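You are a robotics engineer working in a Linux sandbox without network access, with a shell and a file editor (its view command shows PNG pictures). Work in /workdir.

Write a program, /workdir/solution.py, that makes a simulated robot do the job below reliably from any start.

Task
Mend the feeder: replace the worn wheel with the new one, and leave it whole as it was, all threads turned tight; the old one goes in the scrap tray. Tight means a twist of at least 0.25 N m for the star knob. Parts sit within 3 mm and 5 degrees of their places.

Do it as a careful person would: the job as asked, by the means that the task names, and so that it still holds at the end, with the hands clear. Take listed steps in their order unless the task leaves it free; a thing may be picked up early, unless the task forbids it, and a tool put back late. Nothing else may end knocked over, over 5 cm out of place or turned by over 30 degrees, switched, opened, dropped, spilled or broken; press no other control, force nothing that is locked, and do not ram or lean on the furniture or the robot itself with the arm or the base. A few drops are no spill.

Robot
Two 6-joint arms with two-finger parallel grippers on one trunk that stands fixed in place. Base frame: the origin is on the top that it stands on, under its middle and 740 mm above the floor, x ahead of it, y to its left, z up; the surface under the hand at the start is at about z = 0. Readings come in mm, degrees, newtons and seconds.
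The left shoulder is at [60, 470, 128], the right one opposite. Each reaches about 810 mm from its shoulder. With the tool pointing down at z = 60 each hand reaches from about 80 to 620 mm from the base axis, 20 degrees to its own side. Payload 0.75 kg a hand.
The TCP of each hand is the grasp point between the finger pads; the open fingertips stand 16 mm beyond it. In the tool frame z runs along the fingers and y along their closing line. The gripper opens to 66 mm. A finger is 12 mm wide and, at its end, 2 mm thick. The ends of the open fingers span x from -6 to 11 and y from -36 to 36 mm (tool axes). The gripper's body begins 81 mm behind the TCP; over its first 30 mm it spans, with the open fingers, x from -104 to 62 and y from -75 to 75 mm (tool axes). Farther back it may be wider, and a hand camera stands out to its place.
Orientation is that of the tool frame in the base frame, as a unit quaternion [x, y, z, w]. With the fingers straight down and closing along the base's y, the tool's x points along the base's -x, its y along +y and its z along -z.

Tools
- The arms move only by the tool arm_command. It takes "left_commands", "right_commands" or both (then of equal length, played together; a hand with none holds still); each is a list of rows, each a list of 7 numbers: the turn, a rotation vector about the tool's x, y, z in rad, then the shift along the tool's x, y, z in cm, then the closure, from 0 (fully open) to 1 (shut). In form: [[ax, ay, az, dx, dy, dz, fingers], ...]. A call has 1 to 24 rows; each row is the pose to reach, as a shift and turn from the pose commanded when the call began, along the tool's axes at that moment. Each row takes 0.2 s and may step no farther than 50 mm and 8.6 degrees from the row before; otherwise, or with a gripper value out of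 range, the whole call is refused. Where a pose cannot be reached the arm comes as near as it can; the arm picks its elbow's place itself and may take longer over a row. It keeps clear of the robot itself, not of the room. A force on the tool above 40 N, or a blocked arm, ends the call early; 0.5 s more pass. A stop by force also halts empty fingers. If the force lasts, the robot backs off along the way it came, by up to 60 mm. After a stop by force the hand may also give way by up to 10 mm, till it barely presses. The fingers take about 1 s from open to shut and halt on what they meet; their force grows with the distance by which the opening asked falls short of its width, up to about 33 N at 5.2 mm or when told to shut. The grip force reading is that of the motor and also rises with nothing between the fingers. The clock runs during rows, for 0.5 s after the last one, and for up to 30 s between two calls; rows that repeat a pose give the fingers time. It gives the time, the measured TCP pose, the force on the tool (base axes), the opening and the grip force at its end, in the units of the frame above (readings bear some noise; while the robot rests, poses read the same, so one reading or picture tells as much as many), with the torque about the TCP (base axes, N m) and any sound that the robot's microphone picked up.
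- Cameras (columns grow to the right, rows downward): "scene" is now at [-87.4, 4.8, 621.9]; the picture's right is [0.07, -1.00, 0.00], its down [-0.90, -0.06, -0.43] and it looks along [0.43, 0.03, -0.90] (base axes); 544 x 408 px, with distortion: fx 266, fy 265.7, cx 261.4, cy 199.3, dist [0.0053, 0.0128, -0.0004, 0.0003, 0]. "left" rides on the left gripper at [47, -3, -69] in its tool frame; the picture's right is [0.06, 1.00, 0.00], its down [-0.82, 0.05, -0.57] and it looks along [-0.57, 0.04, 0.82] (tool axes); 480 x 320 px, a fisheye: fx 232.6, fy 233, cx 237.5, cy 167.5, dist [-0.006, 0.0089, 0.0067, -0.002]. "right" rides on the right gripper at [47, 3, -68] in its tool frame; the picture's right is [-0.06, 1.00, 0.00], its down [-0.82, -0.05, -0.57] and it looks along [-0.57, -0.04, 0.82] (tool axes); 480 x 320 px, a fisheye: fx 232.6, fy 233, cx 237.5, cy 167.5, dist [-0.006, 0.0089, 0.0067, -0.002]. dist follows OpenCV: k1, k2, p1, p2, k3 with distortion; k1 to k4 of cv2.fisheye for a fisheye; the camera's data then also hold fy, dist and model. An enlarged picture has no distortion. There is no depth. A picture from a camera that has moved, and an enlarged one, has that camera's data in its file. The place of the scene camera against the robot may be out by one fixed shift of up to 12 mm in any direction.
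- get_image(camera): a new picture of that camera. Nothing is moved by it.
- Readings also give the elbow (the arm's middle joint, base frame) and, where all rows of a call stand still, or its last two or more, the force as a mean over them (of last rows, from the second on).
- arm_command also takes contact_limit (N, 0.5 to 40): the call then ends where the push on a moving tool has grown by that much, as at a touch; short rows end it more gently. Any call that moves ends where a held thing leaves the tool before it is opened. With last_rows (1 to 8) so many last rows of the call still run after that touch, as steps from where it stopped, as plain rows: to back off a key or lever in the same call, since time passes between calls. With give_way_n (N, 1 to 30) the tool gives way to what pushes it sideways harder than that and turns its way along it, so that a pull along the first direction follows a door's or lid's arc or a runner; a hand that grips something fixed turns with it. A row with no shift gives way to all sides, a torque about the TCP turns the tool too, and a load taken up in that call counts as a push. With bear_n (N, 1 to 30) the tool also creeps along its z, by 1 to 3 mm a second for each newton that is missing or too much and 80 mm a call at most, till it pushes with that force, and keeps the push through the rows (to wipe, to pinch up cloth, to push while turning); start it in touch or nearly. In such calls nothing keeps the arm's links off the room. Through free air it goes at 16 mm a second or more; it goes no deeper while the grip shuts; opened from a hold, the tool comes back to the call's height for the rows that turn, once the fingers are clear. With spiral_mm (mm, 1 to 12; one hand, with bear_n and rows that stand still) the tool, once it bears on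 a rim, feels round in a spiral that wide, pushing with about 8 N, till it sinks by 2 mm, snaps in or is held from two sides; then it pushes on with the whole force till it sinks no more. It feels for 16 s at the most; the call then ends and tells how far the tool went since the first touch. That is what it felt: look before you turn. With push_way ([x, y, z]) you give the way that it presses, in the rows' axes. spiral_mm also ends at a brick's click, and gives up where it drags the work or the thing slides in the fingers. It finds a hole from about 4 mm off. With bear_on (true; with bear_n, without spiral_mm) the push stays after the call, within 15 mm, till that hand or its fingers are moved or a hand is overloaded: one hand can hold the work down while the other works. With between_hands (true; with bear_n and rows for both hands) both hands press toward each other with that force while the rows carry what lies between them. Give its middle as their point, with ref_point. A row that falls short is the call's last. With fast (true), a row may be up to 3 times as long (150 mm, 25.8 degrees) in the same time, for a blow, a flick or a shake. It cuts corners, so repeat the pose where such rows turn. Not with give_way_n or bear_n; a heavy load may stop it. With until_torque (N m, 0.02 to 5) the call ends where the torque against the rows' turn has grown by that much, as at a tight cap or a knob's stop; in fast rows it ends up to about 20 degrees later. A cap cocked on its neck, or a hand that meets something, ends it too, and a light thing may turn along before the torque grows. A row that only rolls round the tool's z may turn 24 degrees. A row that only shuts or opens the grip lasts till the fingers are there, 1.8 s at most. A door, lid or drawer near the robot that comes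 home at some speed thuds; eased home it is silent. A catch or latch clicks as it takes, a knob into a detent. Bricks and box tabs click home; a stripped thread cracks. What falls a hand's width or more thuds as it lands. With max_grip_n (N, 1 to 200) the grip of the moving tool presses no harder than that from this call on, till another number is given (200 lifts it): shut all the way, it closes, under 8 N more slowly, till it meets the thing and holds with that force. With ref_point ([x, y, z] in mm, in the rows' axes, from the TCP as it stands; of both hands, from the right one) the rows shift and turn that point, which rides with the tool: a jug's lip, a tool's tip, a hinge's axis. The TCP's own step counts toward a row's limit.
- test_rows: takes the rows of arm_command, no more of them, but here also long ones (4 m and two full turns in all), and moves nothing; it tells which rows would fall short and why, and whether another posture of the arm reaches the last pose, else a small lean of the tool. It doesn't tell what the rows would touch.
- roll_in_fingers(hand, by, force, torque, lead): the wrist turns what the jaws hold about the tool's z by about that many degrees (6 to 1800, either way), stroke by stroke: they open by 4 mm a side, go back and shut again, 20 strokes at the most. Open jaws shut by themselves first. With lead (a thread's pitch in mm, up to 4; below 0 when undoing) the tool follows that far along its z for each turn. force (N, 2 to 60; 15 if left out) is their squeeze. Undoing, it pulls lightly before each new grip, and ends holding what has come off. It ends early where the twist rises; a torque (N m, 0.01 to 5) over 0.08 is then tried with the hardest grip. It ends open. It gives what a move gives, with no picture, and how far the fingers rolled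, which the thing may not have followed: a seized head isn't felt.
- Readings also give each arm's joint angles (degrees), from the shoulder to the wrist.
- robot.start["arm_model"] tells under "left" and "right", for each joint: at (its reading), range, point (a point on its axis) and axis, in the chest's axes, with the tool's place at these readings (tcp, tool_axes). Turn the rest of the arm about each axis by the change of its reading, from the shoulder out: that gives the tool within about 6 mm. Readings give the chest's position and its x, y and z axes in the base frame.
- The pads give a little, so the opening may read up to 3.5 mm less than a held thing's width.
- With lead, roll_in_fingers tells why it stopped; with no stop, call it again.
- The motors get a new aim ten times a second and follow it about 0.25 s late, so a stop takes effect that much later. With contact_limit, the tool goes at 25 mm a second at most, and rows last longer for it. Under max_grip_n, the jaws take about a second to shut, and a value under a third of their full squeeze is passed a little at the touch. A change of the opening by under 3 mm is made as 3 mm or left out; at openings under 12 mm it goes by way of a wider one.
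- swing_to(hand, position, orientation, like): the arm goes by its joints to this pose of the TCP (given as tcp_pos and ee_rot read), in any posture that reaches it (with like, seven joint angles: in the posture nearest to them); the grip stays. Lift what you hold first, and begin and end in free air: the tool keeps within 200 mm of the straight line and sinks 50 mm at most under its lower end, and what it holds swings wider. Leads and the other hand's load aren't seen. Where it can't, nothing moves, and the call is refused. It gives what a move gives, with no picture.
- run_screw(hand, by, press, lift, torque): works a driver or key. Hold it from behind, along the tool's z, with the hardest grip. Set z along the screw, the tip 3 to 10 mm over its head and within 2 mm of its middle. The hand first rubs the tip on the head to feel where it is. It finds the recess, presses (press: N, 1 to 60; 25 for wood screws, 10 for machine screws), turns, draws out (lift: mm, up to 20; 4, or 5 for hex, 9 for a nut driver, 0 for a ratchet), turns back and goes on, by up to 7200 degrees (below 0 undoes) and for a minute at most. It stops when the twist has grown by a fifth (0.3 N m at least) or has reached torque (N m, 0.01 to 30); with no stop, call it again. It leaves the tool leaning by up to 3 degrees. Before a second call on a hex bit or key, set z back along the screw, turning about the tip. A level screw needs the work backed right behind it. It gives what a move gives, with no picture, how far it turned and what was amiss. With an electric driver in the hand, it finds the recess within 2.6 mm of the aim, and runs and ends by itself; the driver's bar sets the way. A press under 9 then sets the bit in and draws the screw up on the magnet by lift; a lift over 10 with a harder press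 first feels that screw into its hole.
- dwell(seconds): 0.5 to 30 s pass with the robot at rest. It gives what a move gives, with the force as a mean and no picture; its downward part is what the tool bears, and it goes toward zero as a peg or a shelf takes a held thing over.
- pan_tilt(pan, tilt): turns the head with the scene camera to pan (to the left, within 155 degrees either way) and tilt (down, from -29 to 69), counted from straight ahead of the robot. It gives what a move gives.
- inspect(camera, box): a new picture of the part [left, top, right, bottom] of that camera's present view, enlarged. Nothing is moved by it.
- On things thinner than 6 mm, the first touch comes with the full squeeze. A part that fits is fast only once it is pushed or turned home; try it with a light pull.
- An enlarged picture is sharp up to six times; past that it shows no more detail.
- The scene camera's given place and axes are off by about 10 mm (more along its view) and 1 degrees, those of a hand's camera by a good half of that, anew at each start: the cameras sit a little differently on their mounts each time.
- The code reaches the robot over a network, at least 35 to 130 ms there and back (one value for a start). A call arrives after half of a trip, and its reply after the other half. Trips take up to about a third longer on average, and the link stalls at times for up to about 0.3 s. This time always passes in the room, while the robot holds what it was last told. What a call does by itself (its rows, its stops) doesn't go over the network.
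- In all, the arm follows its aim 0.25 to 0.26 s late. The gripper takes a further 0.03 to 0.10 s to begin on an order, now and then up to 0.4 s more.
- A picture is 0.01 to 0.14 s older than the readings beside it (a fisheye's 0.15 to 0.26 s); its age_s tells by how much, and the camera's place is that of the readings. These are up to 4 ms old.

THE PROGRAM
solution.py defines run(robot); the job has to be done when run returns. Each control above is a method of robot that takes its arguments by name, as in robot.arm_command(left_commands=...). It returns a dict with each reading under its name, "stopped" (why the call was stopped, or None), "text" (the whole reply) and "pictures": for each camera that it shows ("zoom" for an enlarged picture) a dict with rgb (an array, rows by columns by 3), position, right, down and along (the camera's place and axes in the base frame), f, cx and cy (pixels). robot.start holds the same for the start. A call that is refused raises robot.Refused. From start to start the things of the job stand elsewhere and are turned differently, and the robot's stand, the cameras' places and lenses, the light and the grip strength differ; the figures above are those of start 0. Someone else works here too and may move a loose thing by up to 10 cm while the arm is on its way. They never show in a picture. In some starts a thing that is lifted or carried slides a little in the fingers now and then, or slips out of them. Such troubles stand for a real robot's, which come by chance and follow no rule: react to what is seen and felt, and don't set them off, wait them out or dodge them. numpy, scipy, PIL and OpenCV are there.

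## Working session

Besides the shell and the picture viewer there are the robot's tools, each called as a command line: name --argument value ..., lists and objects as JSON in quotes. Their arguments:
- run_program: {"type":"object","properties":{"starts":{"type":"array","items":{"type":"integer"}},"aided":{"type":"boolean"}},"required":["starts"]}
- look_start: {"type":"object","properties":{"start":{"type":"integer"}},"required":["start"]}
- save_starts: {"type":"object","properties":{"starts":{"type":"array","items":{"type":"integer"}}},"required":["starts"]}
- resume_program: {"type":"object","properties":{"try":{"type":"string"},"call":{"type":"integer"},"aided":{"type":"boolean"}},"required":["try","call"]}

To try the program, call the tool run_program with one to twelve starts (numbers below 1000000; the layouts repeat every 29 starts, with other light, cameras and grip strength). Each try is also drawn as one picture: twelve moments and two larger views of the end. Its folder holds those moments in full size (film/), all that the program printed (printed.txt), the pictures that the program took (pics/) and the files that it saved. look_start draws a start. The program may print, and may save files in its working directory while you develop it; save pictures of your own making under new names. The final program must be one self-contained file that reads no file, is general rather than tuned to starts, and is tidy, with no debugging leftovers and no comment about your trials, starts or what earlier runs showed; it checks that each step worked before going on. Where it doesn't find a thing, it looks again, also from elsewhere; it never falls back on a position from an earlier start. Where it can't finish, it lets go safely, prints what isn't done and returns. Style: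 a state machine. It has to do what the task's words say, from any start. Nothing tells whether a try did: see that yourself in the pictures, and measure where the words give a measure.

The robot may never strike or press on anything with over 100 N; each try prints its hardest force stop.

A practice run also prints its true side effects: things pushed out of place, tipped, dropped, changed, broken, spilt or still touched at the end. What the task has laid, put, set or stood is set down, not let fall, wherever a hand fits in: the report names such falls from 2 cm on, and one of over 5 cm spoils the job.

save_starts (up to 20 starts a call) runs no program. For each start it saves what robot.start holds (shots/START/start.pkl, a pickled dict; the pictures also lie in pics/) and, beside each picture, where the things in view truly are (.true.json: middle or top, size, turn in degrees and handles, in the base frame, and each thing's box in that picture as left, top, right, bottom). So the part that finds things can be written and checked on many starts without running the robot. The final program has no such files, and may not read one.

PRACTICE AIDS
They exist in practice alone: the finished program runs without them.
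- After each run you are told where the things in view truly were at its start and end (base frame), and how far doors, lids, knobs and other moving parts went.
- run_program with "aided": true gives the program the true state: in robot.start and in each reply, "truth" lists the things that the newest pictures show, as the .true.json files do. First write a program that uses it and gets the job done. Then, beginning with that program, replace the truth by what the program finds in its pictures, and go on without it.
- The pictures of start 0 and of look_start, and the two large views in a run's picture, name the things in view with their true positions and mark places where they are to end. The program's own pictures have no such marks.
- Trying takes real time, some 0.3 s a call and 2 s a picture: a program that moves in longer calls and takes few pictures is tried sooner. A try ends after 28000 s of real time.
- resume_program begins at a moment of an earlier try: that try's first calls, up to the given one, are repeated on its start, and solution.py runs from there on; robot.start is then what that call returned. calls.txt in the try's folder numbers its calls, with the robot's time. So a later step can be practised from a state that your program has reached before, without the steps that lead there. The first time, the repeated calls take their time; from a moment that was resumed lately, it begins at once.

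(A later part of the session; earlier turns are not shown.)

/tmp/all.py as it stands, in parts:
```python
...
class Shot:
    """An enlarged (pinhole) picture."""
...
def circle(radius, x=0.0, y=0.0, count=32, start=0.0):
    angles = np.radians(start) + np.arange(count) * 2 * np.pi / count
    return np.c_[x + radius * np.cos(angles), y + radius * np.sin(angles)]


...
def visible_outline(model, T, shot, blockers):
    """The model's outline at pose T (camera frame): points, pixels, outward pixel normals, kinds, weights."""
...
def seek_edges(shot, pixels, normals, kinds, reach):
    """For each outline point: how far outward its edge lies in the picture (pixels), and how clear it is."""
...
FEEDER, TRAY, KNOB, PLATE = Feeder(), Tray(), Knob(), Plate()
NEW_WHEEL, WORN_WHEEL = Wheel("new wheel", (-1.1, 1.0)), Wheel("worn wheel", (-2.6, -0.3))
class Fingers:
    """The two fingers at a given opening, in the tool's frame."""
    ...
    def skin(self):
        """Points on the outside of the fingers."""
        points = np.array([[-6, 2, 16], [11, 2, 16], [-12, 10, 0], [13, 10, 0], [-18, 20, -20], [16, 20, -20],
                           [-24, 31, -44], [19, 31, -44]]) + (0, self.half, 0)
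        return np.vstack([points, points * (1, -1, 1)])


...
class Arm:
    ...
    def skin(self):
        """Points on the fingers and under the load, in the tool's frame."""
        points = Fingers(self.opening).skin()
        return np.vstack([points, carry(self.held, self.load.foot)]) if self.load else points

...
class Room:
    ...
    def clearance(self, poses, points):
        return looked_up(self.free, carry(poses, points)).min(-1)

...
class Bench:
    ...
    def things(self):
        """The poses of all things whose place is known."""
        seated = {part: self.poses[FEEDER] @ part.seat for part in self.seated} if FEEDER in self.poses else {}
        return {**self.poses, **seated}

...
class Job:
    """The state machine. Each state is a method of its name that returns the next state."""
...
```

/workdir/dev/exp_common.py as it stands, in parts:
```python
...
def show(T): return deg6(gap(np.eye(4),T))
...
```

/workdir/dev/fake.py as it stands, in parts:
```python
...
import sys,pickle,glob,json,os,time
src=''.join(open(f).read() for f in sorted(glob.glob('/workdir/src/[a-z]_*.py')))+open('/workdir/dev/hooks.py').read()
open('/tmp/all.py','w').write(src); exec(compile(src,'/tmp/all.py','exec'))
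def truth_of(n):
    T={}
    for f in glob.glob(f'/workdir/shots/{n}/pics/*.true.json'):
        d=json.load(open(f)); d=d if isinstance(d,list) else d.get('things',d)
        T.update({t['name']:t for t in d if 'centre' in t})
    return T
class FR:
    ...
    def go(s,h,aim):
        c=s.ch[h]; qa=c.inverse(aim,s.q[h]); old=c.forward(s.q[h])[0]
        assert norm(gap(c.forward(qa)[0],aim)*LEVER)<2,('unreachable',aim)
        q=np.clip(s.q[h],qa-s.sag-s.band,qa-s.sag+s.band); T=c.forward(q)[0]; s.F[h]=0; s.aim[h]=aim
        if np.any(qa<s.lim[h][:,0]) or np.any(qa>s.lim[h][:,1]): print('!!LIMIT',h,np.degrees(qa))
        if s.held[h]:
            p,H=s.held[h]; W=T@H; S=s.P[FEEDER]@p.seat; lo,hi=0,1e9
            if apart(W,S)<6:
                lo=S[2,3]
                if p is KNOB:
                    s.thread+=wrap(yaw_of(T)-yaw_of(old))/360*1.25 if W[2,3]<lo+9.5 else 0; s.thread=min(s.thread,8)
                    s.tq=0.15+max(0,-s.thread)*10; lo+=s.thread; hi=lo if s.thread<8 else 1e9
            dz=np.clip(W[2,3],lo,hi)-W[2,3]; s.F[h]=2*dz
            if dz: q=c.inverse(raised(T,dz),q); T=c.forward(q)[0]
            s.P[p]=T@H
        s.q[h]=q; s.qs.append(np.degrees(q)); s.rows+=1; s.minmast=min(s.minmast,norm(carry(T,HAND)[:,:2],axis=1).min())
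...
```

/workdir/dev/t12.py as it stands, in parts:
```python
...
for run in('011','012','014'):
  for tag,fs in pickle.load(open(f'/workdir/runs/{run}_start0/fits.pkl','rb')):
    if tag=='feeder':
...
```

```bash
cd /workdir; sed -i 's/if W\[2,3\]<lo+9.5 else 0/if s.P[p][2,3]<lo+8.5 else 0/' dev/fake.py; cat > /tmp/c.py <<'E'
exec(open('/workdir/dev/fake.py').read().split("if __name__")[0])
for n in (0,14):
    R=FR(n); job=Job(R); b=job.bench; b.poses[FEEDER]=R.P[FEEDER]; b.seated={WORN_WHEEL}
    room=b.room(WORN_WHEEL); tools=b.things()[WORN_WHEEL]@WORN_WHEEL.grasps
    print(room.clearance(tools,Fingers(66).skin()).reshape(24,3).T.round())
E
python3 /tmp/c.py; (python3 dev/fake.py $(seq 0 14) > /tmp/f1.txt 2>&1 &  python3 dev/fake.py $(seq 15 28) > /tmp/f2.txt 2>&1; wait); cat /tmp/f1.txt /tmp/f2.txt | grep -E "RESULT|Could|Not done|LIMIT|Error|spot_for" | cut -c1-200
```

```text
[[ 12.   4.   8.   4.  -6. -14. -12. -18. -12.   4.   9.   4.   6.   4.   8.   4.  -9. -20.  -9. -20.  -8.  -4.   8.  -4.]
 [ 12.   6.   8.   4.  -6. -14. -12. -18. -12.   4.   9.   4.   6.   4.   8.   4.  -9. -20.  -9. -20.  -9.  -4.   8.  -4.]
 [ 12.   6.   8.   4.  -6. -14. -12. -18. -12.   4.   9.   4.   6.   4.   8.   4.  -9. -20.  -9. -20.  -8.  -4.   8.  -4.]]
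[[ 12.   4.   6.   4.  -8. -18. -11. -16. -13.   4.   8.   4.   8.   4.   8.   4. -12. -17. -12. -18.  -8.   4.   8.   4.]
 [ 12.   4.   6.   4. -11. -18. -11. -16. -13.   4.   8.   4.   8.   4.   8.   4. -12. -17. -12. -18.  -8.   4.   8.   4.]
 [ 12.   4.   6.   4.  -8. -18. -11. -16. -13.  -4.   8.   4.   8.   4.   8.  -4. -12. -17. -12. -18.  -8.   4.   8.   4.]]
   [195] spot_for star knob [ 120. -200.    0. -120.] None
   [234] spot_for bridge plate [ 296. -312.    0.  180.] None
RESULT 0 rows 1817 mast 43 qmin [ -3. -35.  51.  -0.  45. -97.] qmax [ 79.  40. 141.   0. 110.  57.]
   [756] spot_for star knob [ 344. -200.    0. -120.] None
   [794] spot_for bridge plate [ 152. -136.    0. -120.] None
RESULT 1 rows 1821 mast 70 qmin [  -3.  -35.   40.  -11.   36. -123.] qmax [ 87.  47. 134.   8. 107.  56.]
   [1311] spot_for star knob [  88. -168.    0. -100.] None
   [1349] spot_for bridge plate [ 328. -408.    0.  -20.] None
RESULT 2 rows 1741 mast 104 qmin [ -3. -35.  51. -13.  41. -71.] qmax [ 85.  40. 141.   0. 103.  69.]
   [1866] spot_for star knob [ 232. -264.    0. -120.] None
   [1905] spot_for bridge plate [ 344. -264.    0. -100.] None
RESULT 3 rows 1761 mast 75 qmin [ -3. -35.  27.  -0.  46. -89.] qmax [ 78.  39. 154.   0. 120.  67.]
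   [2424] spot_for star knob [ 136. -120.    0. -120.] None
   [2463] spot_for bridge plate [  88.  168.    0. -120.] None
RESULT 4 rows 1779 mast 65 qmin [ -3. -36.  27.  -5.  39. -62.] qmax [ 84.  54. 146.   0. 120. 130.]
   [2978] spot_for star knob [ 216. -328.    0. -120.] None
   [3016] spot_for bridge plate [ 296. -392.    0. -100.] None
RESULT 5 rows 1739 mast 124 qmin [ -3. -35.  30.  -8.  44. -69.] qmax [ 76.  50. 147.   5. 103.  90.]
   [3534] spot_for star knob [ 136. -200.    0. -120.] None
   [3573] spot_for bridge plate [ 280. -152.    0. -120.] None
RESULT 6 rows 1762 mast 53 qmin [ -3. -36.  48.  -0.  45. -42.] qmax [ 81.  36. 141.   0. 112.  93.]
   [4087] spot_for star knob [ 232. -296.    0. -120.] None
   [4125] spot_for bridge plate [  72. -248.    0.  -20.] None
RESULT 7 rows 1737 mast 94 qmin [ -3. -34.  27. -14.  41. -61.] qmax [ 88.  44. 143.   2. 120.  78.]
   [4640] spot_for star knob [ 200. -168.    0. -120.] None
   [4678] spot_for bridge plate [ 104. -152.    0. -120.] None
RESULT 8 rows 1823 mast 75 qmin [ -3. -35.  40.  -8.  38. -96.] qmax [ 87.  45. 134.   1. 108. 124.]
   [5199] spot_for star knob [  88. -136.    0. -120.] None
   [5238] spot_for bridge plate [  72.  200.    0. -100.] None
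RESULT 9 rows 1756 mast 72 qmin [ -3. -35.  27. -10.  39. -30.] qmax [100.  45. 136.   0. 120.  77.]
   [5753] spot_for star knob [ 152. -184.    0. -120.] None
   [5793] spot_for bridge plate [ 152. -280.    0.  -20.] None
RESULT 10 rows 1791 mast 56 qmin [  -3.  -35.   37.   -0.   47. -126.] qmax [ 87.  32. 145.   0. 116.  68.]
   [6311] spot_for star knob [ 296. -168.    0. -120.] None
   [6348] spot_for bridge plate [104. 152.   0. 180.] None
RESULT 11 rows 1810 mast 80 qmin [  -3.  -35.   44.   -1.   45. -113.] qmax [ 87.  38. 140.   0. 113.  87.]
   [6869] spot_for star knob [ 168. -248.    0. -120.] None
   [6908] spot_for bridge plate [ 296. -360.    0.  -60.] None
RESULT 12 rows 1780 mast 47 qmin [ -3. -36.  51.  -0.  45. -55.] qmax [ 81.  39. 140.   0. 111.  80.]
   [7428] spot_for star knob [ 280. -200.    0. -120.] None
   [7467] spot_for bridge plate [ 152. -168.    0.  -60.] None
RESULT 13 rows 1827 mast 143 qmin [  -3.  -34.   45.   -0.   45. -140.] qmax [ 83.  43. 146.   0. 113.  57.]
   [7988] spot_for star knob [ 136. -184.    0. -120.] None
   [8027] spot_for bridge plate [ 216. -280.    0.  180.] None
RESULT 14 rows 1767 mast 61 qmin [ -3. -36.  55.  -0.  47. -40.] qmax [ 80.  39. 138.   0. 108.  92.]
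   [194] spot_for star knob [ 152. -184.    0. -120.] None
   [232] spot_for bridge plate [  72.  200.    0. -120.] None
RESULT 15 rows 1775 mast 42 qmin [ -3. -36.  51.  -0.  45. -54.] qmax [106.  41. 151.   0. 108. 106.]
   [750] spot_for star knob [ 312. -280.    0. -140.] None
   [788] spot_for bridge plate [  88. -136.    0.   60.] None
RESULT 16 rows 1816 mast 61 qmin [ -3. -36.  27. -15.  40. -93.] qmax [ 86.  43. 134.   0. 120.  67.]
   [1308] spot_for star knob [ 296. -248.    0. -120.] None
   [1347] spot_for bridge plate [ 104. -200.    0.  -40.] None
RESULT 17 rows 1795 mast 83 qmin [  -3.  -35.   27.   -0.   45. -104.] qmax [ 81.  38. 150.   0. 119.  59.]
   [1862] spot_for star knob [  88. -216.    0. -120.] None
   [1900] spot_for bridge plate [ 328. -376.    0. -100.] None
RESULT 18 rows 1737 mast 132 qmin [ -3. -35.  27.  -4.  36. -84.] qmax [ 84.  39. 150.   2. 119.  67.]
   [2410] spot_for star knob [ 296. -248.    0. -120.] None
   [2449] spot_for bridge plate [ 344. -328.    0. -140.] None
RESULT 19 rows 1766 mast 130 qmin [ -3. -34.  35.  -0.  47. -80.] qmax [ 78.  49. 136.  12. 116. 138.]
   [2966] spot_for star knob [ 184. -312.    0. -140.] None
   [3005] spot_for bridge plate [ 360. -152.    0.  100.] None
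   [3048] spot_for worn wheel [152.  -8.   0. -80.] left
RESULT 20 rows 1857 mast 74 qmin [ -3. -36.  74.  -0.  44. -24.] qmax [ 84.  34. 149.   0. 102.  96.]
   [3554] spot_for star knob [ 232. -232.    0. -120.] None
   [3593] spot_for bridge plate [ 344. -312.    0.  -80.] None
RESULT 21 rows 1752 mast 108 qmin [ -3. -34.  49.  -0.  47. -57.] qmax [ 81.  39. 136.   0. 111. 144.]
   [4110] spot_for star knob [ 104. -216.    0. -120.] None
   [4149] spot_for bridge plate [ 296. -392.    0. -100.] None
RESULT 22 rows 1747 mast 115 qmin [ -3. -35.  27.  -0.  45. -52.] qmax [ 80.  39. 138.   0. 120.  81.]
   [4665] spot_for star knob [ 344. -200.    0. -140.] None
   [4704] spot_for bridge plate [ 72. 152.   0. -60.] None
RESULT 23 rows 1822 mast 56 qmin [  -3.  -34.   48.   -0.   46. -122.] qmax [ 89.  43. 136.   0. 112.  87.]
Could not take the star knob off: it does not come off its thread.
   [5587] spot_for star knob [ 136. -216.    0. -140.] None
   [5626] spot_for bridge plate [ 248. -344.    0.  160.] None
RESULT 24 rows 2622 mast 60 qmin [ -3. -35.  46.  -0.  46. -97.] qmax [ 77.  35. 142.   1. 113.  74.]
   [6143] spot_for star knob [ 152. -200.    0. -120.] None
   [6182] spot_for bridge plate [ 376. -216.    0.   80.] None
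RESULT 25 rows 1819 mast 138 qmin [ -3. -34.  27.  -0.  45. -85.] qmax [ 71.  42. 139.   0. 120. 125.]
   [6697] spot_for star knob [  88. -248.    0. -100.] None
   [6735] spot_for bridge plate [ 296. -168.    0. -100.] None
RESULT 26 rows 1752 mast 57 qmin [ -3. -35.  47.  -0.  44. -73.] qmax [ 83.  43. 144.   0. 107.  95.]
   [7247] spot_for star knob [  88. -216.    0. -120.] None
   [7286] spot_for bridge plate [ 360. -152.    0. -100.] None
RESULT 27 rows 1759 mast 81 qmin [ -3. -35.  50.  -0.  45. -61.] qmax [ 87.  34. 138.   0. 111.  82.]
   [7802] spot_for star knob [ 328. -280.    0. -140.] None
   [7840] spot_for bridge plate [ 168. -136.    0.  -80.] None
RESULT 28 rows 1794 mast 49 qmin [  -3.  -35.   46.  -14.   36. -104.] qmax [ 87.  44. 146.  13. 109.  91.]
```

```bash
cd /workdir; ls runs/011_start0 runs/011_start0/film; grep -n "#########\|travel" /tmp/f1.txt | head -32 | cut -c1-160
```

```text
runs/011_start0:
calls.txt
film
film.png
fits.pkl
pics
printed.txt
snaps.pkl
solution.py
state.pkl

runs/011_start0/film:
00_0s.png
01_18s.png
02_36s.png
03_59s.png
04_75s.png
05_91s.png
06_109s.png
07_129s.png
08_152s.png
09_193s.png
10_228s.png
11_259s.png
1:######### 0
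4:   [5] travel right [ 240.2 -479.2  230.   180. ] miss [ 0.29  0.22  0.2   0.13  0.05 -0.06] J7 -3 stretch 351 gap 66.0
6:   [9] travel left [240.2 479.6 230.  180. ] miss [-0.27  0.29 -0.09  0.02  0.02  0.09] J7 3 stretch 352 gap 66.0
12:   [11] travel right [ 278.5 -393.5  100.  -135. ] miss [ 0.41  0.14  1.1   0.05 -0.19  0.02] J7 -26 stretch 288 gap 66.0
13:   [13] travel right [ 171.71  -73.49  157.8  -120.  ] miss [ 0.16  0.35  2.28  0.21 -0.11  0.01] J7 14 stretch 471 gap 50.0
14:   [14] travel right [ 171.71  -73.49  123.8  -120.  ] miss [ 0.13  0.27  1.63  0.18 -0.1   0.01] J7 14 stretch 456 gap 50.0
126:   [196] travel right [ 120.12 -200.03   42.64 -115.58] miss [-0.2  -0.17 -0.48 -0.11  0.05 -0.02] J7 13 stretch 299 gap 35.5
130:   [210] travel right [ 240.2 -479.2  230.   180. ] miss [ 0.06 -0.17  0.39  0.01  0.02 -0.07] J7 -3 stretch 351 gap 46.5
136:   [214] travel right [177.57  -1.17 157.3   -7.  ] miss [ 0.05  0.05  0.75  0.03 -0.05  0.01] J7 -97 stretch 534 gap 35.0
137:   [215] travel right [177.57  -1.17 121.3   -7.  ] miss [ 0.02 -0.08  0.19  0.   -0.05  0.01] J7 -97 stretch 520 gap 35.0
144:   [235] travel right [ 300.48 -309.12   49.86  -90.  ] miss [ 0.05 -0.29 -0.19 -0.02  0.04 -0.09] J7 -56 stretch 314 gap 24.5
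148:   [249] travel right [ 240.2 -479.2  230.   180. ] miss [ 0.    0.    0.22  0.06  0.02 -0.08] J7 -3 stretch 351 gap 35.0
155:   [251] travel left [338. 408. 100. 180.] miss [-0.77  0.26  0.38 -0.01 -0.05  0.04] J7 -13 stretch 333 gap 66.0
156:   [253] travel left [181.61  19.4  124.7   53.  ] miss [ 0.08  0.87  1.   -0.   -0.06  0.02] J7 52 stretch 507 gap 66.0
157:   [254] travel left [181.61  19.4   88.7   53.  ] miss [ 0.26  0.19  1.55 -0.14 -0.09  0.01] J7 52 stretch 494 gap 66.0
163:   [278] travel left [175.44 261.32 125.39 118.96] miss [0.   0.27 0.02 0.02 0.06 0.12] J7 -0 stretch 310 gap 51.5
164:   [279] travel left [175.44 261.32  47.39 118.96] miss [ 0.11  0.14  0.03 -0.02  0.03  0.14] J7 -0 stretch 267 gap 51.5
168:   [295] travel left [240.2 479.6 230.  180. ] miss [-0.17  0.27 -0.08  0.01  0.04  0.09] J7 3 stretch 349 gap 62.5
176:   [299] travel right [ 264.7  -176.07   91.    -40.  ] miss [ 0.11  0.32  0.41  0.07 -0.05  0.01] J7 -85 stretch 393 gap 66.0
177:   [300] travel right [ 264.7  -176.07   55.    -40.  ] miss [-0.12 -0.02  0.08  0.   -0.01 -0.  ] J7 -85 stretch 380 gap 66.0
183:   [314] travel right [187.43  54.48 108.59 -96.99] miss [-0.29  0.09 -0.36  0.02  0.04 -0.01] J7 -7 stretch 569 gap 51.5
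189:   [342] travel right [ 240.2 -479.2  230.   180. ] miss [-0.11 -0.26  0.26 -0.02 -0.02 -0.07] J7 -3 stretch 351 gap 66.0
196:   [346] travel right [ 300.33 -308.76   97.5   -89.91] miss [ 0.25  0.01  0.29 -0.01 -0.09  0.05] J7 -56 stretch 335 gap 35.0
197:   [347] travel right [ 300.32 -308.75   61.5   -89.91] miss [-0.12  0.08  0.08  0.02 -0.   -0.01] J7 -56 stretch 318 gap 35.0
203:   [360] travel right [147.88   2.52 127.18  -6.98] miss [-0.21  0.01  0.05  0.01  0.02  0.01] J7 -94 stretch 520 gap 24.5
209:   [382] travel right [ 240.2 -479.2  230.   180. ] miss [-0.08  0.07  0.12  0.04  0.   -0.03] J7 -3 stretch 352 gap 35.0
215:   [385] travel right [ 120.11 -200.03   91.   -119.97] miss [ 0.01  0.12  0.12  0.03 -0.02  0.02] J7 17 stretch 321 gap 50.0
216:   [386] travel right [ 120.1  -200.03   55.   -119.97] miss [-0.01 -0.14 -0.06 -0.02 -0.02  0.03] J7 17 stretch 304 gap 50.0
222:   [399] travel right [151.62 -51.24 120.71 -48.  ] miss [-0.19 -0.01 -0.03  0.    0.02  0.01] J7 -54 stretch 470 gap 35.5
229:   [415] travel right [171.71 -73.49 157.8  -48.  ] miss [-0.07  0.    0.05 -0.01  0.    0.01] J7 -58 stretch 471 gap 50.0
230:   [416] travel right [171.71 -73.49 123.8  -48.  ] miss [-0.08 -0.04  0.01  0.   -0.    0.  ] J7 -58 stretch 456 gap 50.0
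334:   [557] travel right [171.71 -73.49 127.8  -84.  ] miss [ 0.05  0.52  0.35  0.06  0.   -0.  ] J7 -22 stretch 457 gap 50.0
```

run_program --starts '[0,1]'

```text
start 0: the program ran to its end; ended at 575 s after 561 calls; force stops 0; side effects: none; picture: runs/015_start0/film.png
truly, at the start (base frame, mm): strap feeder middle [180.0, -6.0, 42.0], turned -97.0 degrees; new wheel middle [267.0, -178.0, 12.0], turned -40.0 degrees; bridge plate middle [181.0, -4.0, 73.0], turned -97.0 degrees; star knob middle [172.0, -74.0, 77.0], turned -97.0 degrees; worn wheel middle [184.0, 22.0, 46.0], turned -97.0 degrees; scrap tray top [174.0, 264.0, 4.0], turned -91.0 degrees; leaflet middle [478.0, 13.0, 133.0], turned -100.0 degrees; scrap tray middle [174.0, 264.0, 20.0], turned -91.0 degrees
truly, at the end (base frame, mm): strap feeder middle [180.0, -6.0, 42.0], turned -97.0 degrees; new wheel middle [267.0, -178.0, 12.0], turned -40.0 degrees; bridge plate middle [298.0, -293.0, 13.0], turned -1.0 degrees; star knob middle [132.0, -230.0, 10.0], turned -163.0 degrees; worn wheel middle [173.0, 265.0, 16.0], turned -167.0 degrees; scrap tray top [174.0, 264.0, 4.0], turned -91.0 degrees; scrap tray middle [174.0, 264.0, 20.0], turned -91.0 degrees; supplies carton middle [540.0, -475.0, 65.0], turned -86.0 degrees; tape roll middle [550.0, 555.0, 24.0], turned 0.0 degrees
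 t=600s
   [527] travel left [302.51 403.69  91.   159.67] miss [-1.07 -2.79  1.27 -0.01  0.11 -0.41] J7 5 stretch 301 gap 65.5
    [528] #126 left sees worn wheel 1.00/158 off [12.54  3.27  0.18 -0.03 -0.11  0.1 ] sd [0.14 0.13 0.23 0.39 0.34 1.  ] exp 14.4 0.1s
   [529] travel left [314.91 407.    55.   159.77] miss [-0.07  0.63  0.57  0.01  0.25  0.01] J7 6 stretch 293 gap 65.5
    [530] #127 left sees worn wheel 1.00/159 off [-0.22 -0.19 -0.46 -0.03  0.01  0.05] sd [0.12 0.12 0.16 0.36 0.3  0.92] exp 12.1 0.1s
   [531] settle left [-0.77  0.35  0.57 -0.01  0.25  0.06] F [ 0.7 -0.7  3.5]
   [537] slide left left -0.1 push 8 [ 0.16  0.01  0.07 -0.2  -0.07  0.16] F [ 0.2 -0.3  3.7] drag [6.3 5.9 4.8] [4.7 4.3 3.7]
   [537] settle left [ 0.16  0.01  0.07 -0.2  -0.07  0.16] F [ 0.2 -0.3  3.7]
   [542] slide left left 0.1 push 16 [-1.12 -0.27  0.05  0.03  0.11  0.  ] F [ 2.5  1.3 -5.7] drag [7.9 6.2 5.7] [4.7 4.3 3.7]
    [543] #128 left sees worn wheel 0.99/143 off [ 0.32 -0.14  0.53 -0.18  0.05 -0.03] sd [0.13 0.11 0.14 0.32 0.26 0.93] exp 2.0 0.1s
   [543] see_load [  2.65   0.02 -20.47   0.18   0.01   0.  ] 60.0 gap 50.7
   [544] travel left [159.52 254.37 124.47 134.44] miss [ 0.78  1.07 -1.8   0.12  0.13  0.13] J7 -20 stretch 309 gap 50.7
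    [545] #129 left sees scrap tray 0.99/131 off [ 7.29  3.86 -1.7  -0.08  0.12  0.14] sd [0.19 0.14 0.27 0.45 0.33 0.08] exp 12.3 0.1s
   [546] travel left [166.97 258.41  46.47 134.58] miss [ 0.05 -0.25  0.58  0.09  0.08  0.24] J7 -18 stretch 263 gap 50.7
    [547] #130 left sees worn wheel 0.65/90 BAD off [ 0.03  0.02 -0.02  0.07 -0.04  0.01] sd [0.25 0.31 0.26 0.67 0.52 0.95] exp 2.0 0.1s
    [548] #131 left sees worn wheel 0.65/91 BAD off [ 0.01  0.01 -0.05  0.06 -0.01  0.01] sd [0.23 0.32 0.26 0.67 0.48 0.95] exp 6.0 0.3s
Could not put the worn wheel in the scrap tray: the worn wheel has shifted in the fingers.
== [548] give_up  t=622s
   [558] slide left left 20.4 push 5 [ -0.08   0.17 -20.41   0.05  -0.02  -0.11] F [-0.4  0.  12.3] drag [7.9 6.2 5.7] [3.  2.6 6.7]
   [561] travel left [240.2 479.6 230.  180. ] miss [-0.84  0.53 -1.92 -0.15  0.34  0.05] J7 3 stretch 353 gap 62.8
Not done: put the worn wheel in the scrap tray; fit the new wheel; put the bridge plate back; put the star knob back; tighten the star knob.
right sag [-0.17 -0.54 -0.82  0.05  0.02 -0.  ] band [0.06 0.06 0.07 0.1  0.07 0.17]
left sag [ 0.   -0.44 -0.76 -0.06  0.11  0.  ] band [0.06 0.31 0.41 0.08 0.09 0.08]
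calls 561 real 636s cpu 26s

start 1: the program ran to its end; ended at 423 s after 303 calls; force stops 0; side effects: none; picture: runs/015_start1/film.png
truly, at the start (base frame, mm): strap feeder middle [346.0, -7.0, 42.0], turned -85.0 degrees; new wheel middle [237.0, -209.0, 12.0], turned -149.0 degrees; bridge plate middle [346.0, -5.0, 73.0], turned -85.0 degrees; star knob middle [353.0, -75.0, 77.0], turned -85.0 degrees; worn wheel middle [344.0, 21.0, 46.0], turned -85.0 degrees; scrap tray top [147.0, 194.0, 4.0], turned -83.0 degrees; scrap tray middle [147.0, 194.0, 20.0], turned -83.0 degrees; leaflet middle [578.0, -40.0, 133.0], turned -91.0 degrees
truly, at the end (base frame, mm): strap feeder middle [346.0, -7.0, 42.0], turned -85.0 degrees; new wheel middle [237.0, -209.0, 12.0], turned -149.0 degrees; bridge plate middle [346.0, -5.0, 73.0], turned -85.0 degrees; star knob middle [353.0, -75.0, 77.0], turned -85.0 degrees; worn wheel middle [344.0, 21.0, 46.0], turned -85.0 degrees; scrap tray top [147.0, 194.0, 4.0], turned -83.0 degrees; scrap tray middle [147.0, 194.0, 20.0], turned -83.0 degrees; supplies carton middle [590.0, -525.0, 65.0], turned -86.0 degrees; tape roll middle [600.0, 505.0, 24.0], turned 0.0 degrees
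  6.96] sd [4.84 8.86 2.89 0.23 0.54 0.61] exp 10.0 0.2s
    [282] #109 left sees feeder 0.08/21 BAD off [ 0.33  5.97  0.09  0.13  0.21 -0.63] sd [4.05 8.77 3.35 0.38 0.74 0.79] exp 10.0 0.2s
    [283] #110 left sees feeder 0.14/42 BAD off [-11.03  -2.23   6.24  -0.51   0.89   9.32] sd [0.82 1.22 0.91 0.42 0.69 0.57] exp 10.0 0.2s
   [283] find feeder False None
   [284] travel left [280. 110. 190.  45.] miss [ 0.9  -1.6   0.6  -0.23 -0.34 -0.03] J7 76 stretch 496 gap 65.9
    [286] #111 left sees feeder 0.70/151 BAD off [-0.46 -0.31  6.6  -1.65 -0.7  -2.3 ] sd [0.19 0.2  0.36 0.19 0.41 0.08] exp 10.0 0.2s
    [287] #112 left sees feeder 0.19/11 BAD off [ 4.65 -0.53 -1.85  1.03  0.08 -1.55] sd [ 8.96 12.87  7.89  2.85  4.28  1.13] exp 10.0 0.2s
   [287] find feeder False None
   [288] travel left [170.  90. 190. 135.] miss [-1.5   2.2   2.5  -0.41 -0.08  0.54] J7 -28 stretch 476 gap 65.9
    [290] #113 left sees feeder 0.22/63 BAD off [16.84  2.59  6.68 -1.02  1.02  5.17] sd [0.95 0.73 0.97 0.39 0.51 0.26] exp 10.0 0.2s
    [291] #114 left sees feeder 0.10/32 BAD off [ -2.21   0.13 -13.84   0.48  -0.79   4.97] sd [5.2  3.27 2.02 0.32 0.61 0.62] exp 10.0 0.2s
    [292] #115 left sees feeder 0.14/43 BAD off [ 7.2  -1.84  8.31 -0.92  0.07 -8.37] sd [1.64 1.08 0.69 0.36 0.43 0.42] exp 10.0 0.2s
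    [293] #116 left sees feeder 0.15/25 BAD off [ 2.29 -2.42  4.41  0.19 -0.91 -2.32] sd [5.02 2.38 2.29 0.5  0.46 0.58] exp 10.0 0.2s
   [293] find feeder False None
   [295] travel left [280.  90. 190.   0.] miss [ 0.5  -1.9  -1.6  -0.11 -0.23 -0.11] J7 120 stretch 511 gap 65.9
    [297] #117 left sees feeder 0.11/50 BAD off [16.07  5.   -7.43 -0.83  0.61 -8.19] sd [0.54 0.29 0.84 0.39 0.61 0.17] exp 10.0 0.2s
   [297] find feeder False None
   [298] travel left [280. 200. 190. -45.] miss [-0.5   0.6  -0.6   0.    0.   -1.46] J7 173 stretch 437 gap 65.9
   [299] find feeder False None
Could not search with the hand cameras: cannot find the feeder.
== [299] give_up  t=401s
   [303] travel left [240.1 479.3 230.  180. ] miss [ 1.3   0.2  -2.7  -0.34  0.46  0.92] J7 4 stretch 353 gap 65.9
Not done: take the star knob off; take the bridge plate off; put the worn wheel in the scrap tray; fit the new wheel; put the bridge plate back; put the star knob back; tighten the star knob.
right sag [-0.47 -0.84 -0.52  0.22 -0.    0.02] band [0.22 0.06 0.06 0.15 0.06 0.06]
left sag [-0.08 -0.82 -0.56  0.    0.04 -0.5 ] band [0.26 0.06 0.06 0.22 0.06 0.06]
calls 303 real 408s cpu 35s
```

```bash
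cd /workdir; cat > dev/lib.py <<'E'
import glob,pickle,json,os,sys,time
_src=''.join(open(f).read() for f in sorted(glob.glob('/workdir/src/[a-z]_*.py')))
open('/tmp/all.py','w').write(_src); exec(compile(_src,'/tmp/all.py','exec'))
np.set_printoptions(precision=2, suppress=True, linewidth=220)
THINGS = {t.name: t for t in (FEEDER, TRAY, KNOB, PLATE, NEW_WHEEL, WORN_WHEEL)}
def deg6(v): return np.r_[v[:3],np.degrees(v[3:])]
def loadpic(path):
    p=json.load(open(path[:-4]+'.json')); p['rgb']=cv2.imread(path)[...,::-1].copy(); return p
def rundir(r): return r if os.path.isdir(r) else glob.glob(f'/workdir/runs/{int(r.split(":")[0]):03d}_start{r.split(":")[1]}')[0]
def fits_of(r): return pickle.load(open(rundir(r)+'/fits.pkl','rb'))
def model_of(d): return THINGS.get(d['model']) or Fingers(d['half']*2)
def shot_of(d):
    raw=cv2.imdecode(d['jpg'],1); s=Shot(dict(rgb=raw,f=d['f'],cx=d['centre'][0],cy=d['centre'][1])); s.raw=raw; return s
def draw(model,shot,T,blockers,scale=1.0,text='',gain=1.0):
    im=cv2.resize((shot.raw[...,::-1]*gain).clip(0,255).astype(np.uint8),None,fx=scale,fy=scale,interpolation=cv2.INTER_CUBIC)
    P,px,n,kinds,w=visible_outline(model,T,shot,blockers)
    if len(P):
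        off,cl=seek_edges(shot,px,n,kinds,max(2.0,0.5*shot.f/np.median(P[:,2])))
        for p,o,c in zip(px,off,cl):
            cv2.circle(im,tuple(np.round(((p+0.5)*scale-0.5)*16).astype(int)),18,(0,255,0) if abs(o)<1.4 and c>0.25 else (255,0,255) if c>0.25 else (255,255,0),-1,cv2.LINE_AA,4)
    cv2.putText(im,text,(4,16),0,0.5,(0,0,0),3); cv2.putText(im,text,(4,16),0,0.5,(0,255,255),1)
    return im
def sheet(ims,cols,out='/tmp/a.png'):
    h=max(i.shape[0] for i in ims); w=max(i.shape[1] for i in ims); P=[]
    for i in ims:
        c=np.zeros((h,w,3),np.uint8); c[:i.shape[0],:i.shape[1]]=i; P.append(c)
    while len(P)%cols: P.append(np.zeros((h,w,3),np.uint8))
    cv2.imwrite(out,np.vstack([np.hstack(P[j:j+cols]) for j in range(0,len(P),cols)]))
def truth_of(n):
    T={}
    for f in glob.glob(f'/workdir/shots/{n}/pics/*.true.json'):
        d=json.load(open(f)); d=d if isinstance(d,list) else d.get('things',d)
        T.update({t['name']:t for t in d if 'centre' in t})
    return T
E
cat > dev/show.py <<'E'
exec(open('/workdir/dev/lib.py').read())
# usage: show.py cols scale run:start idx idx ... run:start idx ...
cols,scale=int(sys.argv[1]),float(sys.argv[2]); ims=[]
for a in sys.argv[3:]:
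    if ':' in a: F=fits_of(a); r=a; continue
    d=F[int(a)]; ims.append(draw(model_of(d),shot_of(d),d['T'],d['blockers'],scale,f"{r} #{a} {d['model']} {d['share']:.2f}/{d['count']}"))
sheet(ims,cols)
E
cut -c1-210 runs/015_start0/printed.txt | head -150
```

```text
== [0] clear_view  t=0s
   [4] regain_aim right [ 0.33 -1.53 -0.8   0.01  0.19  0.4 ] [ 0.04 -1.12 -0.4   0.   -0.11  0.01]
   [5] travel right [ 240.2 -479.2  230.   180. ] miss [ 3.3   0.1  -2.9   0.46  1.26 -0.34] J7 -3 stretch 350 gap 65.9
   [8] regain_aim left [ 0.38 -1.53 -0.31 -0.14 -0.01  0.22] [ 0.07 -1.15 -0.69  0.   -0.08 -0.05]
   [9] travel left [240.2 479.6 230.  180. ] miss [ 2.2   0.4  -6.   -0.34  1.83  0.23] J7 3 stretch 352 gap 65.9
== [9] survey  t=11s
    [11] #0 scene sees feeder 0.68/236 BAD off [ 3.02  2.09 -0.59 -0.72  0.18 -0.07] sd [0.24 0.09 0.43 0.18 0.2  0.08] exp 10.0 0.2s
    [12] #1 scene sees feeder 0.14/47 BAD off [ 8.26 -1.79  5.66  1.48  0.71 -4.33] sd [1.85 0.4  1.92 0.48 0.38 0.4 ] exp 10.0 0.2s
    [13] #2 scene sees feeder 0.11/38 BAD off [-15.11   4.89  -6.32   0.61   0.03   4.33] sd [7.1  2.06 5.62 0.48 0.49 0.51] exp 10.0 0.2s
    [14] #3 scene sees feeder 0.09/25 BAD off [-2.52 20.11 -0.95  0.83 -0.45 -5.16] sd [2.58 0.58 2.02 0.42 0.49 0.47] exp 10.0 0.2s
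   [14] find feeder False None
    [15] #4 scene sees scrap tray 0.92/187 off [-0.56 -6.1   5.89 -0.92  0.04 -0.59] sd [0.4  0.42 0.78 0.17 0.18 0.08] exp 10.0 0.1s
   [15] find scrap tray True [157.71 256.32   0.    89.41]
    [16] #5 scene sees new wheel 1.00/160 off [ -1.49  -0.55   2.06  -0.91   0.07 -39.74] sd [0.98 0.54 1.59 0.55 0.58 1.63] exp 10.0 0.1s
   [16] find new wheel True [ 259.64 -181.14    0.    -39.74]
== [16] search  t=16s
   [17] travel right [ 278.5 -377.5  100.  -135. ] miss [ 3.4   0.1   1.7  -0.11 -0.04  0.23] J7 -22 stretch 289 gap 65.9
    #6 fingers 1.00/131 [ 47.85   4.   -78.12]
   [19] travel right [ 170. -300.  190. -180.] miss [ 0.9  -0.6  -0.6  -0.    0.11  0.11] J7 58 stretch 331 gap 65.9
    [21] #7 right sees feeder 0.60/76 BAD off [ 0.26 15.66  9.28  3.4  -1.71 -3.32] sd [0.63 0.45 1.08 0.61 0.46 0.37] exp 10.0 0.2s
    [22] #8 right sees feeder 0.00/0 BAD off [ 0.   -0.    0.   -0.    0.   -7.37] sd [20. 20. 20.  5.  5.  5.] exp 10.0 0.0s
    [23] #9 right sees feeder 0.10/22 BAD off [1.04 9.69 5.87 0.04 1.31 2.88] sd [0.39 1.19 1.17 0.59 0.69 0.5 ] exp 10.0 0.2s
   [23] find feeder False None
   [24] travel right [ 300. -300.  190.  -90.] miss [-0.7  -0.1   2.2   0.   -0.16  0.  ] J7 -55 stretch 393 gap 65.9
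    [26] #10 right sees feeder 0.19/43 BAD off [-13.01   5.48   8.12   0.16   0.4   -5.67] sd [0.68 2.14 1.24 0.33 0.42 0.36] exp 10.0 0.2s
    [27] #11 right sees feeder 0.12/50 BAD off [-6.07 -3.23  6.21  0.34 -0.39 -4.98] sd [0.76 1.42 1.06 0.3  0.47 0.22] exp 10.0 0.2s
   [27] find feeder False None
   [28] travel right [ 280. -110.  190.  -45.] miss [ 0.6   0.4   4.6   0.57 -0.11 -0.33] J7 -77 stretch 495 gap 65.9
    [30] #12 right sees feeder 0.56/187 BAD off [-5.38  5.78 -1.03  1.08 -1.93 -3.28] sd [0.31 0.36 0.43 0.16 0.17 0.12] exp 10.0 0.2s
    [31] #13 right sees feeder 0.09/28 BAD off [ 4.79  1.18 -1.79 -0.65  0.18  2.48] sd [1.04 0.53 1.31 0.5  0.52 0.32] exp 10.0 0.2s
   [31] find feeder False None
   [32] travel right [ 170.  -90.  190. -135.] miss [-2.4  -4.3   3.    0.02  0.26  0.08] J7 29 stretch 476 gap 65.9
    [34] #14 right sees feeder 0.76/209 off [ 1.55  1.73  3.62  1.28 -1.34  2.68] sd [0.15 0.18 0.29 0.19 0.28 0.08] exp 10.0 0.2s
    [35] #15 right sees star knob 0.03/3 BAD off [-1.39  0.69  0.58  0.55  0.32 14.16] sd [1.36 3.71 3.1  3.25 2.94 2.85] exp 3.0 0.1s
    [36] #16 right sees star knob 0.78/111 off [-2.21 -3.35  1.9   0.21 -1.15 -0.19] sd [0.27 0.33 0.56 0.9  0.78 0.43] exp 3.0 0.1s
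   [36] find feeder True [178.13   7.43   0.   -93.31]
== [36] undo_knob  t=41s
   [38] travel right [ 174.21  -60.46  157.8  -108.  ] miss [ 1.61  0.74 -2.5  -0.57  0.01  0.14] J7 3 stretch 482 gap 49.9
    [39] #17 right sees feeder 0.97/190 off [ 0.01 -2.3   2.72  1.24 -1.58 -0.06] sd [0.15 0.16 0.26 0.16 0.29 0.09] exp 23.3 0.2s
   [40] travel right [ 174.21  -60.46  123.8  -108.  ] miss [-3.05 -3.36 -1.29 -0.59  0.26 -0.01] J7 2 stretch 460 gap 49.9
    [41] #18 right sees feeder 0.93/170 off [-0.35 -0.36 -0.12 -0.12 -0.07  0.1 ] sd [0.12 0.13 0.2  0.13 0.23 0.07] exp 1.3 0.1s
    [42] #19 right sees star knob 0.87/113 off [ 0.22  0.34 -4.26  0.09 -0.19  0.02] sd [0.23 0.19 0.36 0.66 0.79 0.51] exp 1.0 0.1s
   [42] knob_height -0.26
   [44] settle right [ 0.05  0.57 -0.22  0.1  -0.05 -0.14] F [ 0.  -3.4  1.3]
   [51] slide right left -0.3 push 8 [-0.45 -0.47  0.29  0.01 -0.09  0.19] F [0.2 1.1 3.9] drag [6.] [3.3 3.3 3.7]
    [52] #20 right sees feeder 0.88/150 off [-0.56  0.15  0.05  0.02  0.04  0.06] sd [0.12 0.12 0.18 0.12 0.23 0.08] exp 1.3 0.1s
    [53] #21 right sees star knob 0.78/100 off [ 0.13  0.36  0.56 -0.23  0.32  0.06] sd [0.23 0.25 0.29 0.62 0.76 0.58] exp 1.0 0.1s
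   [53] knob_height 0.30
   [55] roll 72 False gap 35.1 F [-0.6 -0.7  5.8] T [ 0.21 -0.02 -0.15]
   [57] roll -72 False gap 49.9 F [ 0.2 -1.9  0.4] T [ 0.04 -0.01  0.06]
    [58] #22 right sees star knob 0.73/99 off [-0.02  0.54 -0.03 -0.25  0.56  0.57] sd [0.22 0.26 0.28 0.64 0.73 0.58] exp 1.6 0.1s
   [58] knob_height 0.52
   [62] settle right [-0.58  0.47  1.39  0.37  0.05 -0.16] F [ 3.7  8.1 -1.4]
   [64] roll 72 False gap 36.7 F [ 1.5  9.4 -0.2] T [ 0.16 -0.19 -0.22]
   [66] roll -72 False gap 49.9 F [ 1.3  4.2 -2.5] T [ 0.12 -0.03  0.11]
    [67] #23 right sees star knob 0.79/105 off [ 0.45  0.62 -0.4   0.08 -0.16 -1.85] sd [0.23 0.23 0.27 0.62 0.78 0.59] exp 2.0 0.1s
   [67] knob_height 0.37
   [69] roll 72 False gap 33.9 F [1.1 3.4 0.6] T [ 0.11 -0.35 -0.14]
   [71] roll -72 False gap 49.9 F [ 1.5  5.1 -0.1] T [-0.06  0.    0.15]
    [72] #24 right sees star knob 0.81/109 off [ 0.29  0.54 -0.03 -0.01 -0.12 -3.02] sd [0.23 0.23 0.27 0.61 0.77 0.58] exp 2.4 0.1s
   [72] knob_height 0.59
   [73] settle right [-0.69 -0.63 -0.2  -0.17  0.23  0.25] F [ 1.1  2.2 -1.2]
   [75] roll 72 False gap 36.7 F [-0.3 -0.5 -0.7] T [ 0.47 -0.36 -0.1 ]
   [77] roll -71 False gap 49.5 F [ 0.6  4.9 -1.8] T [ 0.01 -0.03  0.13]
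    [78] #25 right sees star knob 0.80/106 off [ 0.3   0.76  0.36  0.06 -0.13 -2.55] sd [0.23 0.22 0.27 0.61 0.77 0.58] exp 2.7 0.2s
   [78] knob_height 1.21
   [79] settle right [-0.28 -0.64 -0.3  -0.2   0.06 -0.  ] F [0.5 2.6 1.1]
   [81] roll 72 False gap 34.7 F [-1.5 -3.1  0.8] T [ 0.1  -0.04 -0.16]
   [83] roll -71 False gap 49.9 F [0.9 2.5 1.1] T [-0.12  0.08  0.07]
    [84] #26 right sees star knob 0.84/112 off [ 0.59  1.02 -0.51  0.16 -0.25 -7.4 ] sd [0.21 0.21 0.26 0.6  0.75 0.57] exp 3.0 0.1s
   [84] knob_height 0.94
   [86] roll 72 False gap 36.3 F [-1.  -0.1  2. ] T [ 0.43 -0.15 -0.16]
   [88] roll -72 False gap 50.3 F [ 0.7  2.  -0.6] T [ 0.01 -0.07  0.12]
    [89] #27 right sees star knob 0.84/114 off [ 0.36  0.83  0.45  0.09 -0.2  -6.81] sd [0.21 0.2  0.25 0.6  0.74 0.57] exp 3.2 0.2s
   [89] knob_height 1.65
   [91] roll 72 False gap 35.9 F [-1.9 -2.1  1.8] T [ 0.24 -0.14 -0.23]
   [93] roll -72 False gap 49.9 F [-0.3 -1.  -0.1] T [-0.01  0.06  0.07]
    [94] #28 right sees star knob 0.85/115 off [  0.45   0.78  -0.21   0.08  -0.13 -10.44] sd [0.21 0.21 0.25 0.61 0.75 0.57] exp 3.4 0.1s
   [94] knob_height 1.68
   [96] roll 72 False gap 35.1 F [-1.8 -1.6 -0.4] T [ 0.1  -0.12 -0.12]
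   [98] roll -72 False gap 49.9 F [-1.1 -5.1 -0.2] T [-0.02 -0.01  0.1 ]
    [99] #29 right sees star knob 0.86/116 off [  0.38   0.61  -0.15   0.03  -0.19 -10.22] sd [0.21 0.21 0.26 0.61 0.76 0.57] exp 3.6 0.2s
   [99] knob_height 1.78
   [101] roll 72 False gap 36.7 F [-1.8 -1.3  1.6] T [ 0.11 -0.23 -0.14]
   [103] roll -72 False gap 49.9 F [-0.5 -1.2  1.4] T [-0.08  0.1   0.11]
    [104] #30 right sees star knob 0.84/112 off [  0.48   0.65   0.24   0.1   -0.11 -10.35] sd [0.21 0.21 0.26 0.61 0.75 0.58] exp 3.8 0.2s
   [104] knob_height 2.28
   [106] roll 72 False gap 34.3 F [-0.1  0.7  4.4] T [ 0.14 -0.07 -0.21]
   [108] roll -72 False gap 50.3 F [-0.9 -0.2  0.9] T [-0.07 -0.04  0.15]
    [109] #31 right sees star knob 0.85/114 off [  0.49   0.76  -0.12   0.07  -0.21 -10.83] sd [0.21 0.21 0.26 0.61 0.75 0.58] exp 4.0 0.2s
   [109] knob_height 2.41
   [111] roll 72 False gap 36.7 F [-1.3 -2.5  3. ] T [ 0.35 -0.33 -0.12]
   [113] roll -72 False gap 49.5 F [-0.4 -0.1  1.5] T [-0.07 -0.04  0.13]
    [114] #32 right sees star knob 0.84/114 off [  0.29   0.84  -0.09   0.06  -0.01 -10.94] sd [0.21 0.21 0.26 0.61 0.75 0.57] exp 4.2 0.2s
   [114] knob_height 2.57
   [115] settle right [-0.37 -0.75  0.95 -0.13 -0.03  0.25] F [1.6 1.8 0.4]
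   [117] roll 72 False gap 35.1 F [-1.1 -2.  -0.7] T [ 0.11 -0.13 -0.17]
   [119] roll -71 False gap 49.9 F [1.1 2.8 0. ] T [0.06 0.05 0.12]
    [120] #33 right sees star knob 0.88/122 off [  0.86   0.75  -0.13   0.18  -0.23 -14.68] sd [0.2  0.21 0.25 0.63 0.74 0.58] exp 4.4 0.2s
   [120] knob_height 2.69
   [121] settle right [ 0.74  0.25  0.84  0.16 -0.25 -0.01] F [ 0.7  2.3 -0.6]
   [123] roll 72 False gap 35.9 F [0.5 1.1 0.4] T [ 0.15 -0.09 -0.17]
   [125] roll -71 False gap 49.5 F [ 1.5 -0.1 -0.8] T [-0.04 -0.07  0.13]
    [126] #34 right sees star knob 0.87/120 off [  0.24   0.65   0.21   0.24  -0.01 -14.44] sd [0.2  0.21 0.24 0.63 0.72 0.57] exp 4.5 0.2s
   [126] knob_height 3.15
   [128] roll 72 False gap 36.7 F [-0.6  1.3  0.1] T [ 0.27 -0.32 -0.14]
   [130] roll -72 False gap 50.3 F [ 0.6  1.4 -0.8] T [-0.04  0.02  0.09]
    [131] #35 right sees star knob 0.89/122 off [  0.62   0.89  -0.03   0.2    0.06 -15.67] sd [0.19 0.21 0.24 0.62 0.69 0.56] exp 4.7 0.2s
   [131] knob_height 3.37
   [133] roll 72 False gap 34.3 F [-0.2 -2.4  0.2] T [ 0.28 -0.16 -0.07]
   [135] roll -72 False gap 49.5 F [ 0.3 -0.4 -0.4] T [ 0.09 -0.1   0.16]
    [136] #36 right sees star knob 0.88/122 off [  0.31   0.61   0.23   0.14  -0.06 -15.06] sd [0.2  0.21 0.24 0.61 0.73 0.57] exp 4.9 0.2s
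   [136] knob_height 3.84
   [138] roll 72 False gap 36.7 F [-0.5  1.1  0.8] T [ 0.44 -0.17 -0.16]
   [140] roll -72 False gap 49.9 F [0.7 0.4 0. ] T [-0.16 -0.06  0.15]
    [141] #37 right sees star knob 0.87/120 off [ -0.14   1.2   -0.25   0.18   0.14 -17.23] sd [0.2  0.21 0.24 0.62 0.72 0.57] exp 5.0 0.2s
   [141] knob_height 3.84
   [143] roll 72 False gap 34.3 F [ 0.  -0.6  1.1] T [ 0.35 -0.2  -0.17]
   [145] roll -72 False gap 50.3 F [-0.8 -3.9 -1.1] T [ 0.   -0.06  0.11]
    [146] #38 right sees star knob 0.88/123 off [  0.47   0.8    0.14   0.14  -0.15 -16.8 ] sd [0.2  0.21 0.24 0.63 0.73 0.57] exp 5.2 0.2s
   [146] knob_height 4.24
   [148] roll 72 False gap 36.7 F [1.2 0.3 0.5] T [ 0.38 -0.11 -0.17]
   [150] roll -72 False gap 50.3 F [ 0.4 -1.7 -1.5] T [ 0.1  -0.07  0.15]
    [151] #39 right sees star knob 0.89/125 off [  0.36   0.21  -0.28   0.14  -0.13 -18.1 ] sd [0.2  0.21 0.25 0.62 0.73 0.57] exp 5.3 0.2s
   [151] knob_height 4.20
   [152] settle right [ 0.55  0.65  0.65  0.26 -0.18 -0.11] F [-0.2  0.1 -0.9]
   [154] roll 72 False gap 35.5 F [ 0.2 -1.1  0.3] T [-0.02 -0.19 -0.15]
   [156] roll -72 False gap 50.3 F [0.2 0.4 0.1] T [-0.09  0.11  0.06]
    [157] #40 right sees star knob 0.88/123 off [  0.45   0.97   0.27   0.24   0.14 -19.88] sd [0.19 0.22 0.25 0.63 0.71 0.57] exp 5.4 0.2s
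   [157] knob_height 4.73
   [159] roll 72 False gap 35.1 F [-0.1  0.3  1.4] T [ 0.17 -0.05 -0.16]
   [161] roll -72 False gap 49.9 F [ 0.4  2.2 -0.2] T [ 0.04 -0.03  0.12]
    [162] #41 right sees star knob 0.88/124 off [  0.21   0.35  -0.06   0.07   0.06 -20.6 ] sd [0.2  0.23 0.26 0.64 0.73 0.57] exp 5.6 0.3s
   [162] knob_height 4.91
   [164] roll 72 False gap 36.7 F [-1.4  1.6 -0.7] T [ 0.31 -0.31 -0.15]
   [166] roll -72 False gap 49.5 F [ 0.  -1.9 -0.8] T [ 0.14 -0.06  0.09]
    [167] #42 right sees star knob 0.86/120 off [  0.61   0.49  -0.15   0.06   0.02 -20.96] sd [0.2  0.23 0.26 0.63 0.72 0.57] exp 5.7 0.2s
   [167] knob_height 5.01
   [169] roll 72 False gap 33.9 F [-1.  -0.9  0.7] T [ 0.28 -0.35 -0.15]
   [171] roll -72 False gap 49.9 F [-2.1 -3.8 -0.2] T [ 0.04 -0.08  0.16]
    [172] #43 right sees star knob 0.87/123 off [  0.27   0.85   0.28   0.3    0.   -21.74] sd [0.21 0.23 0.26 0.65 0.74 0.58] exp 5.8 0.3s
   [172] knob_height 5.54
   [174] roll 72 False gap 36.7 F [-2.8 -4.3 -0.1] T [ 0.56 -0.14 -0.18]
   [176] roll -72 False gap 49.9 F [-0.1 -0.9  0.5] T [-0.09  0.02  0.1 ]
    [177] #44 right sees star knob 0.88/125 off [  0.75   1.01  -0.34   0.4    0.02 -22.99] sd [0.2  0.22 0.25 0.66 0.72 0.57] exp 6.0 0.2s
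   [177] knob_height 5.45
   [179] roll 72 False gap 34.7 F [-1.2 -4.9  0.2] T [ 0.24 -0.02 -0.14]
   [181] roll -72 False gap 49.5 F [-0.6 -1.  -0.2] T [0.1  0.01 0.08]
    [182] #45 right sees star knob 0.89/124 off [  0.44   0.78   0.2    0.34   0.04 -25.69] sd [0.2  0.23 0.25 0.67 0.72 0.57] exp 6.1 0.2s
   [182] knob_height 5.90
```

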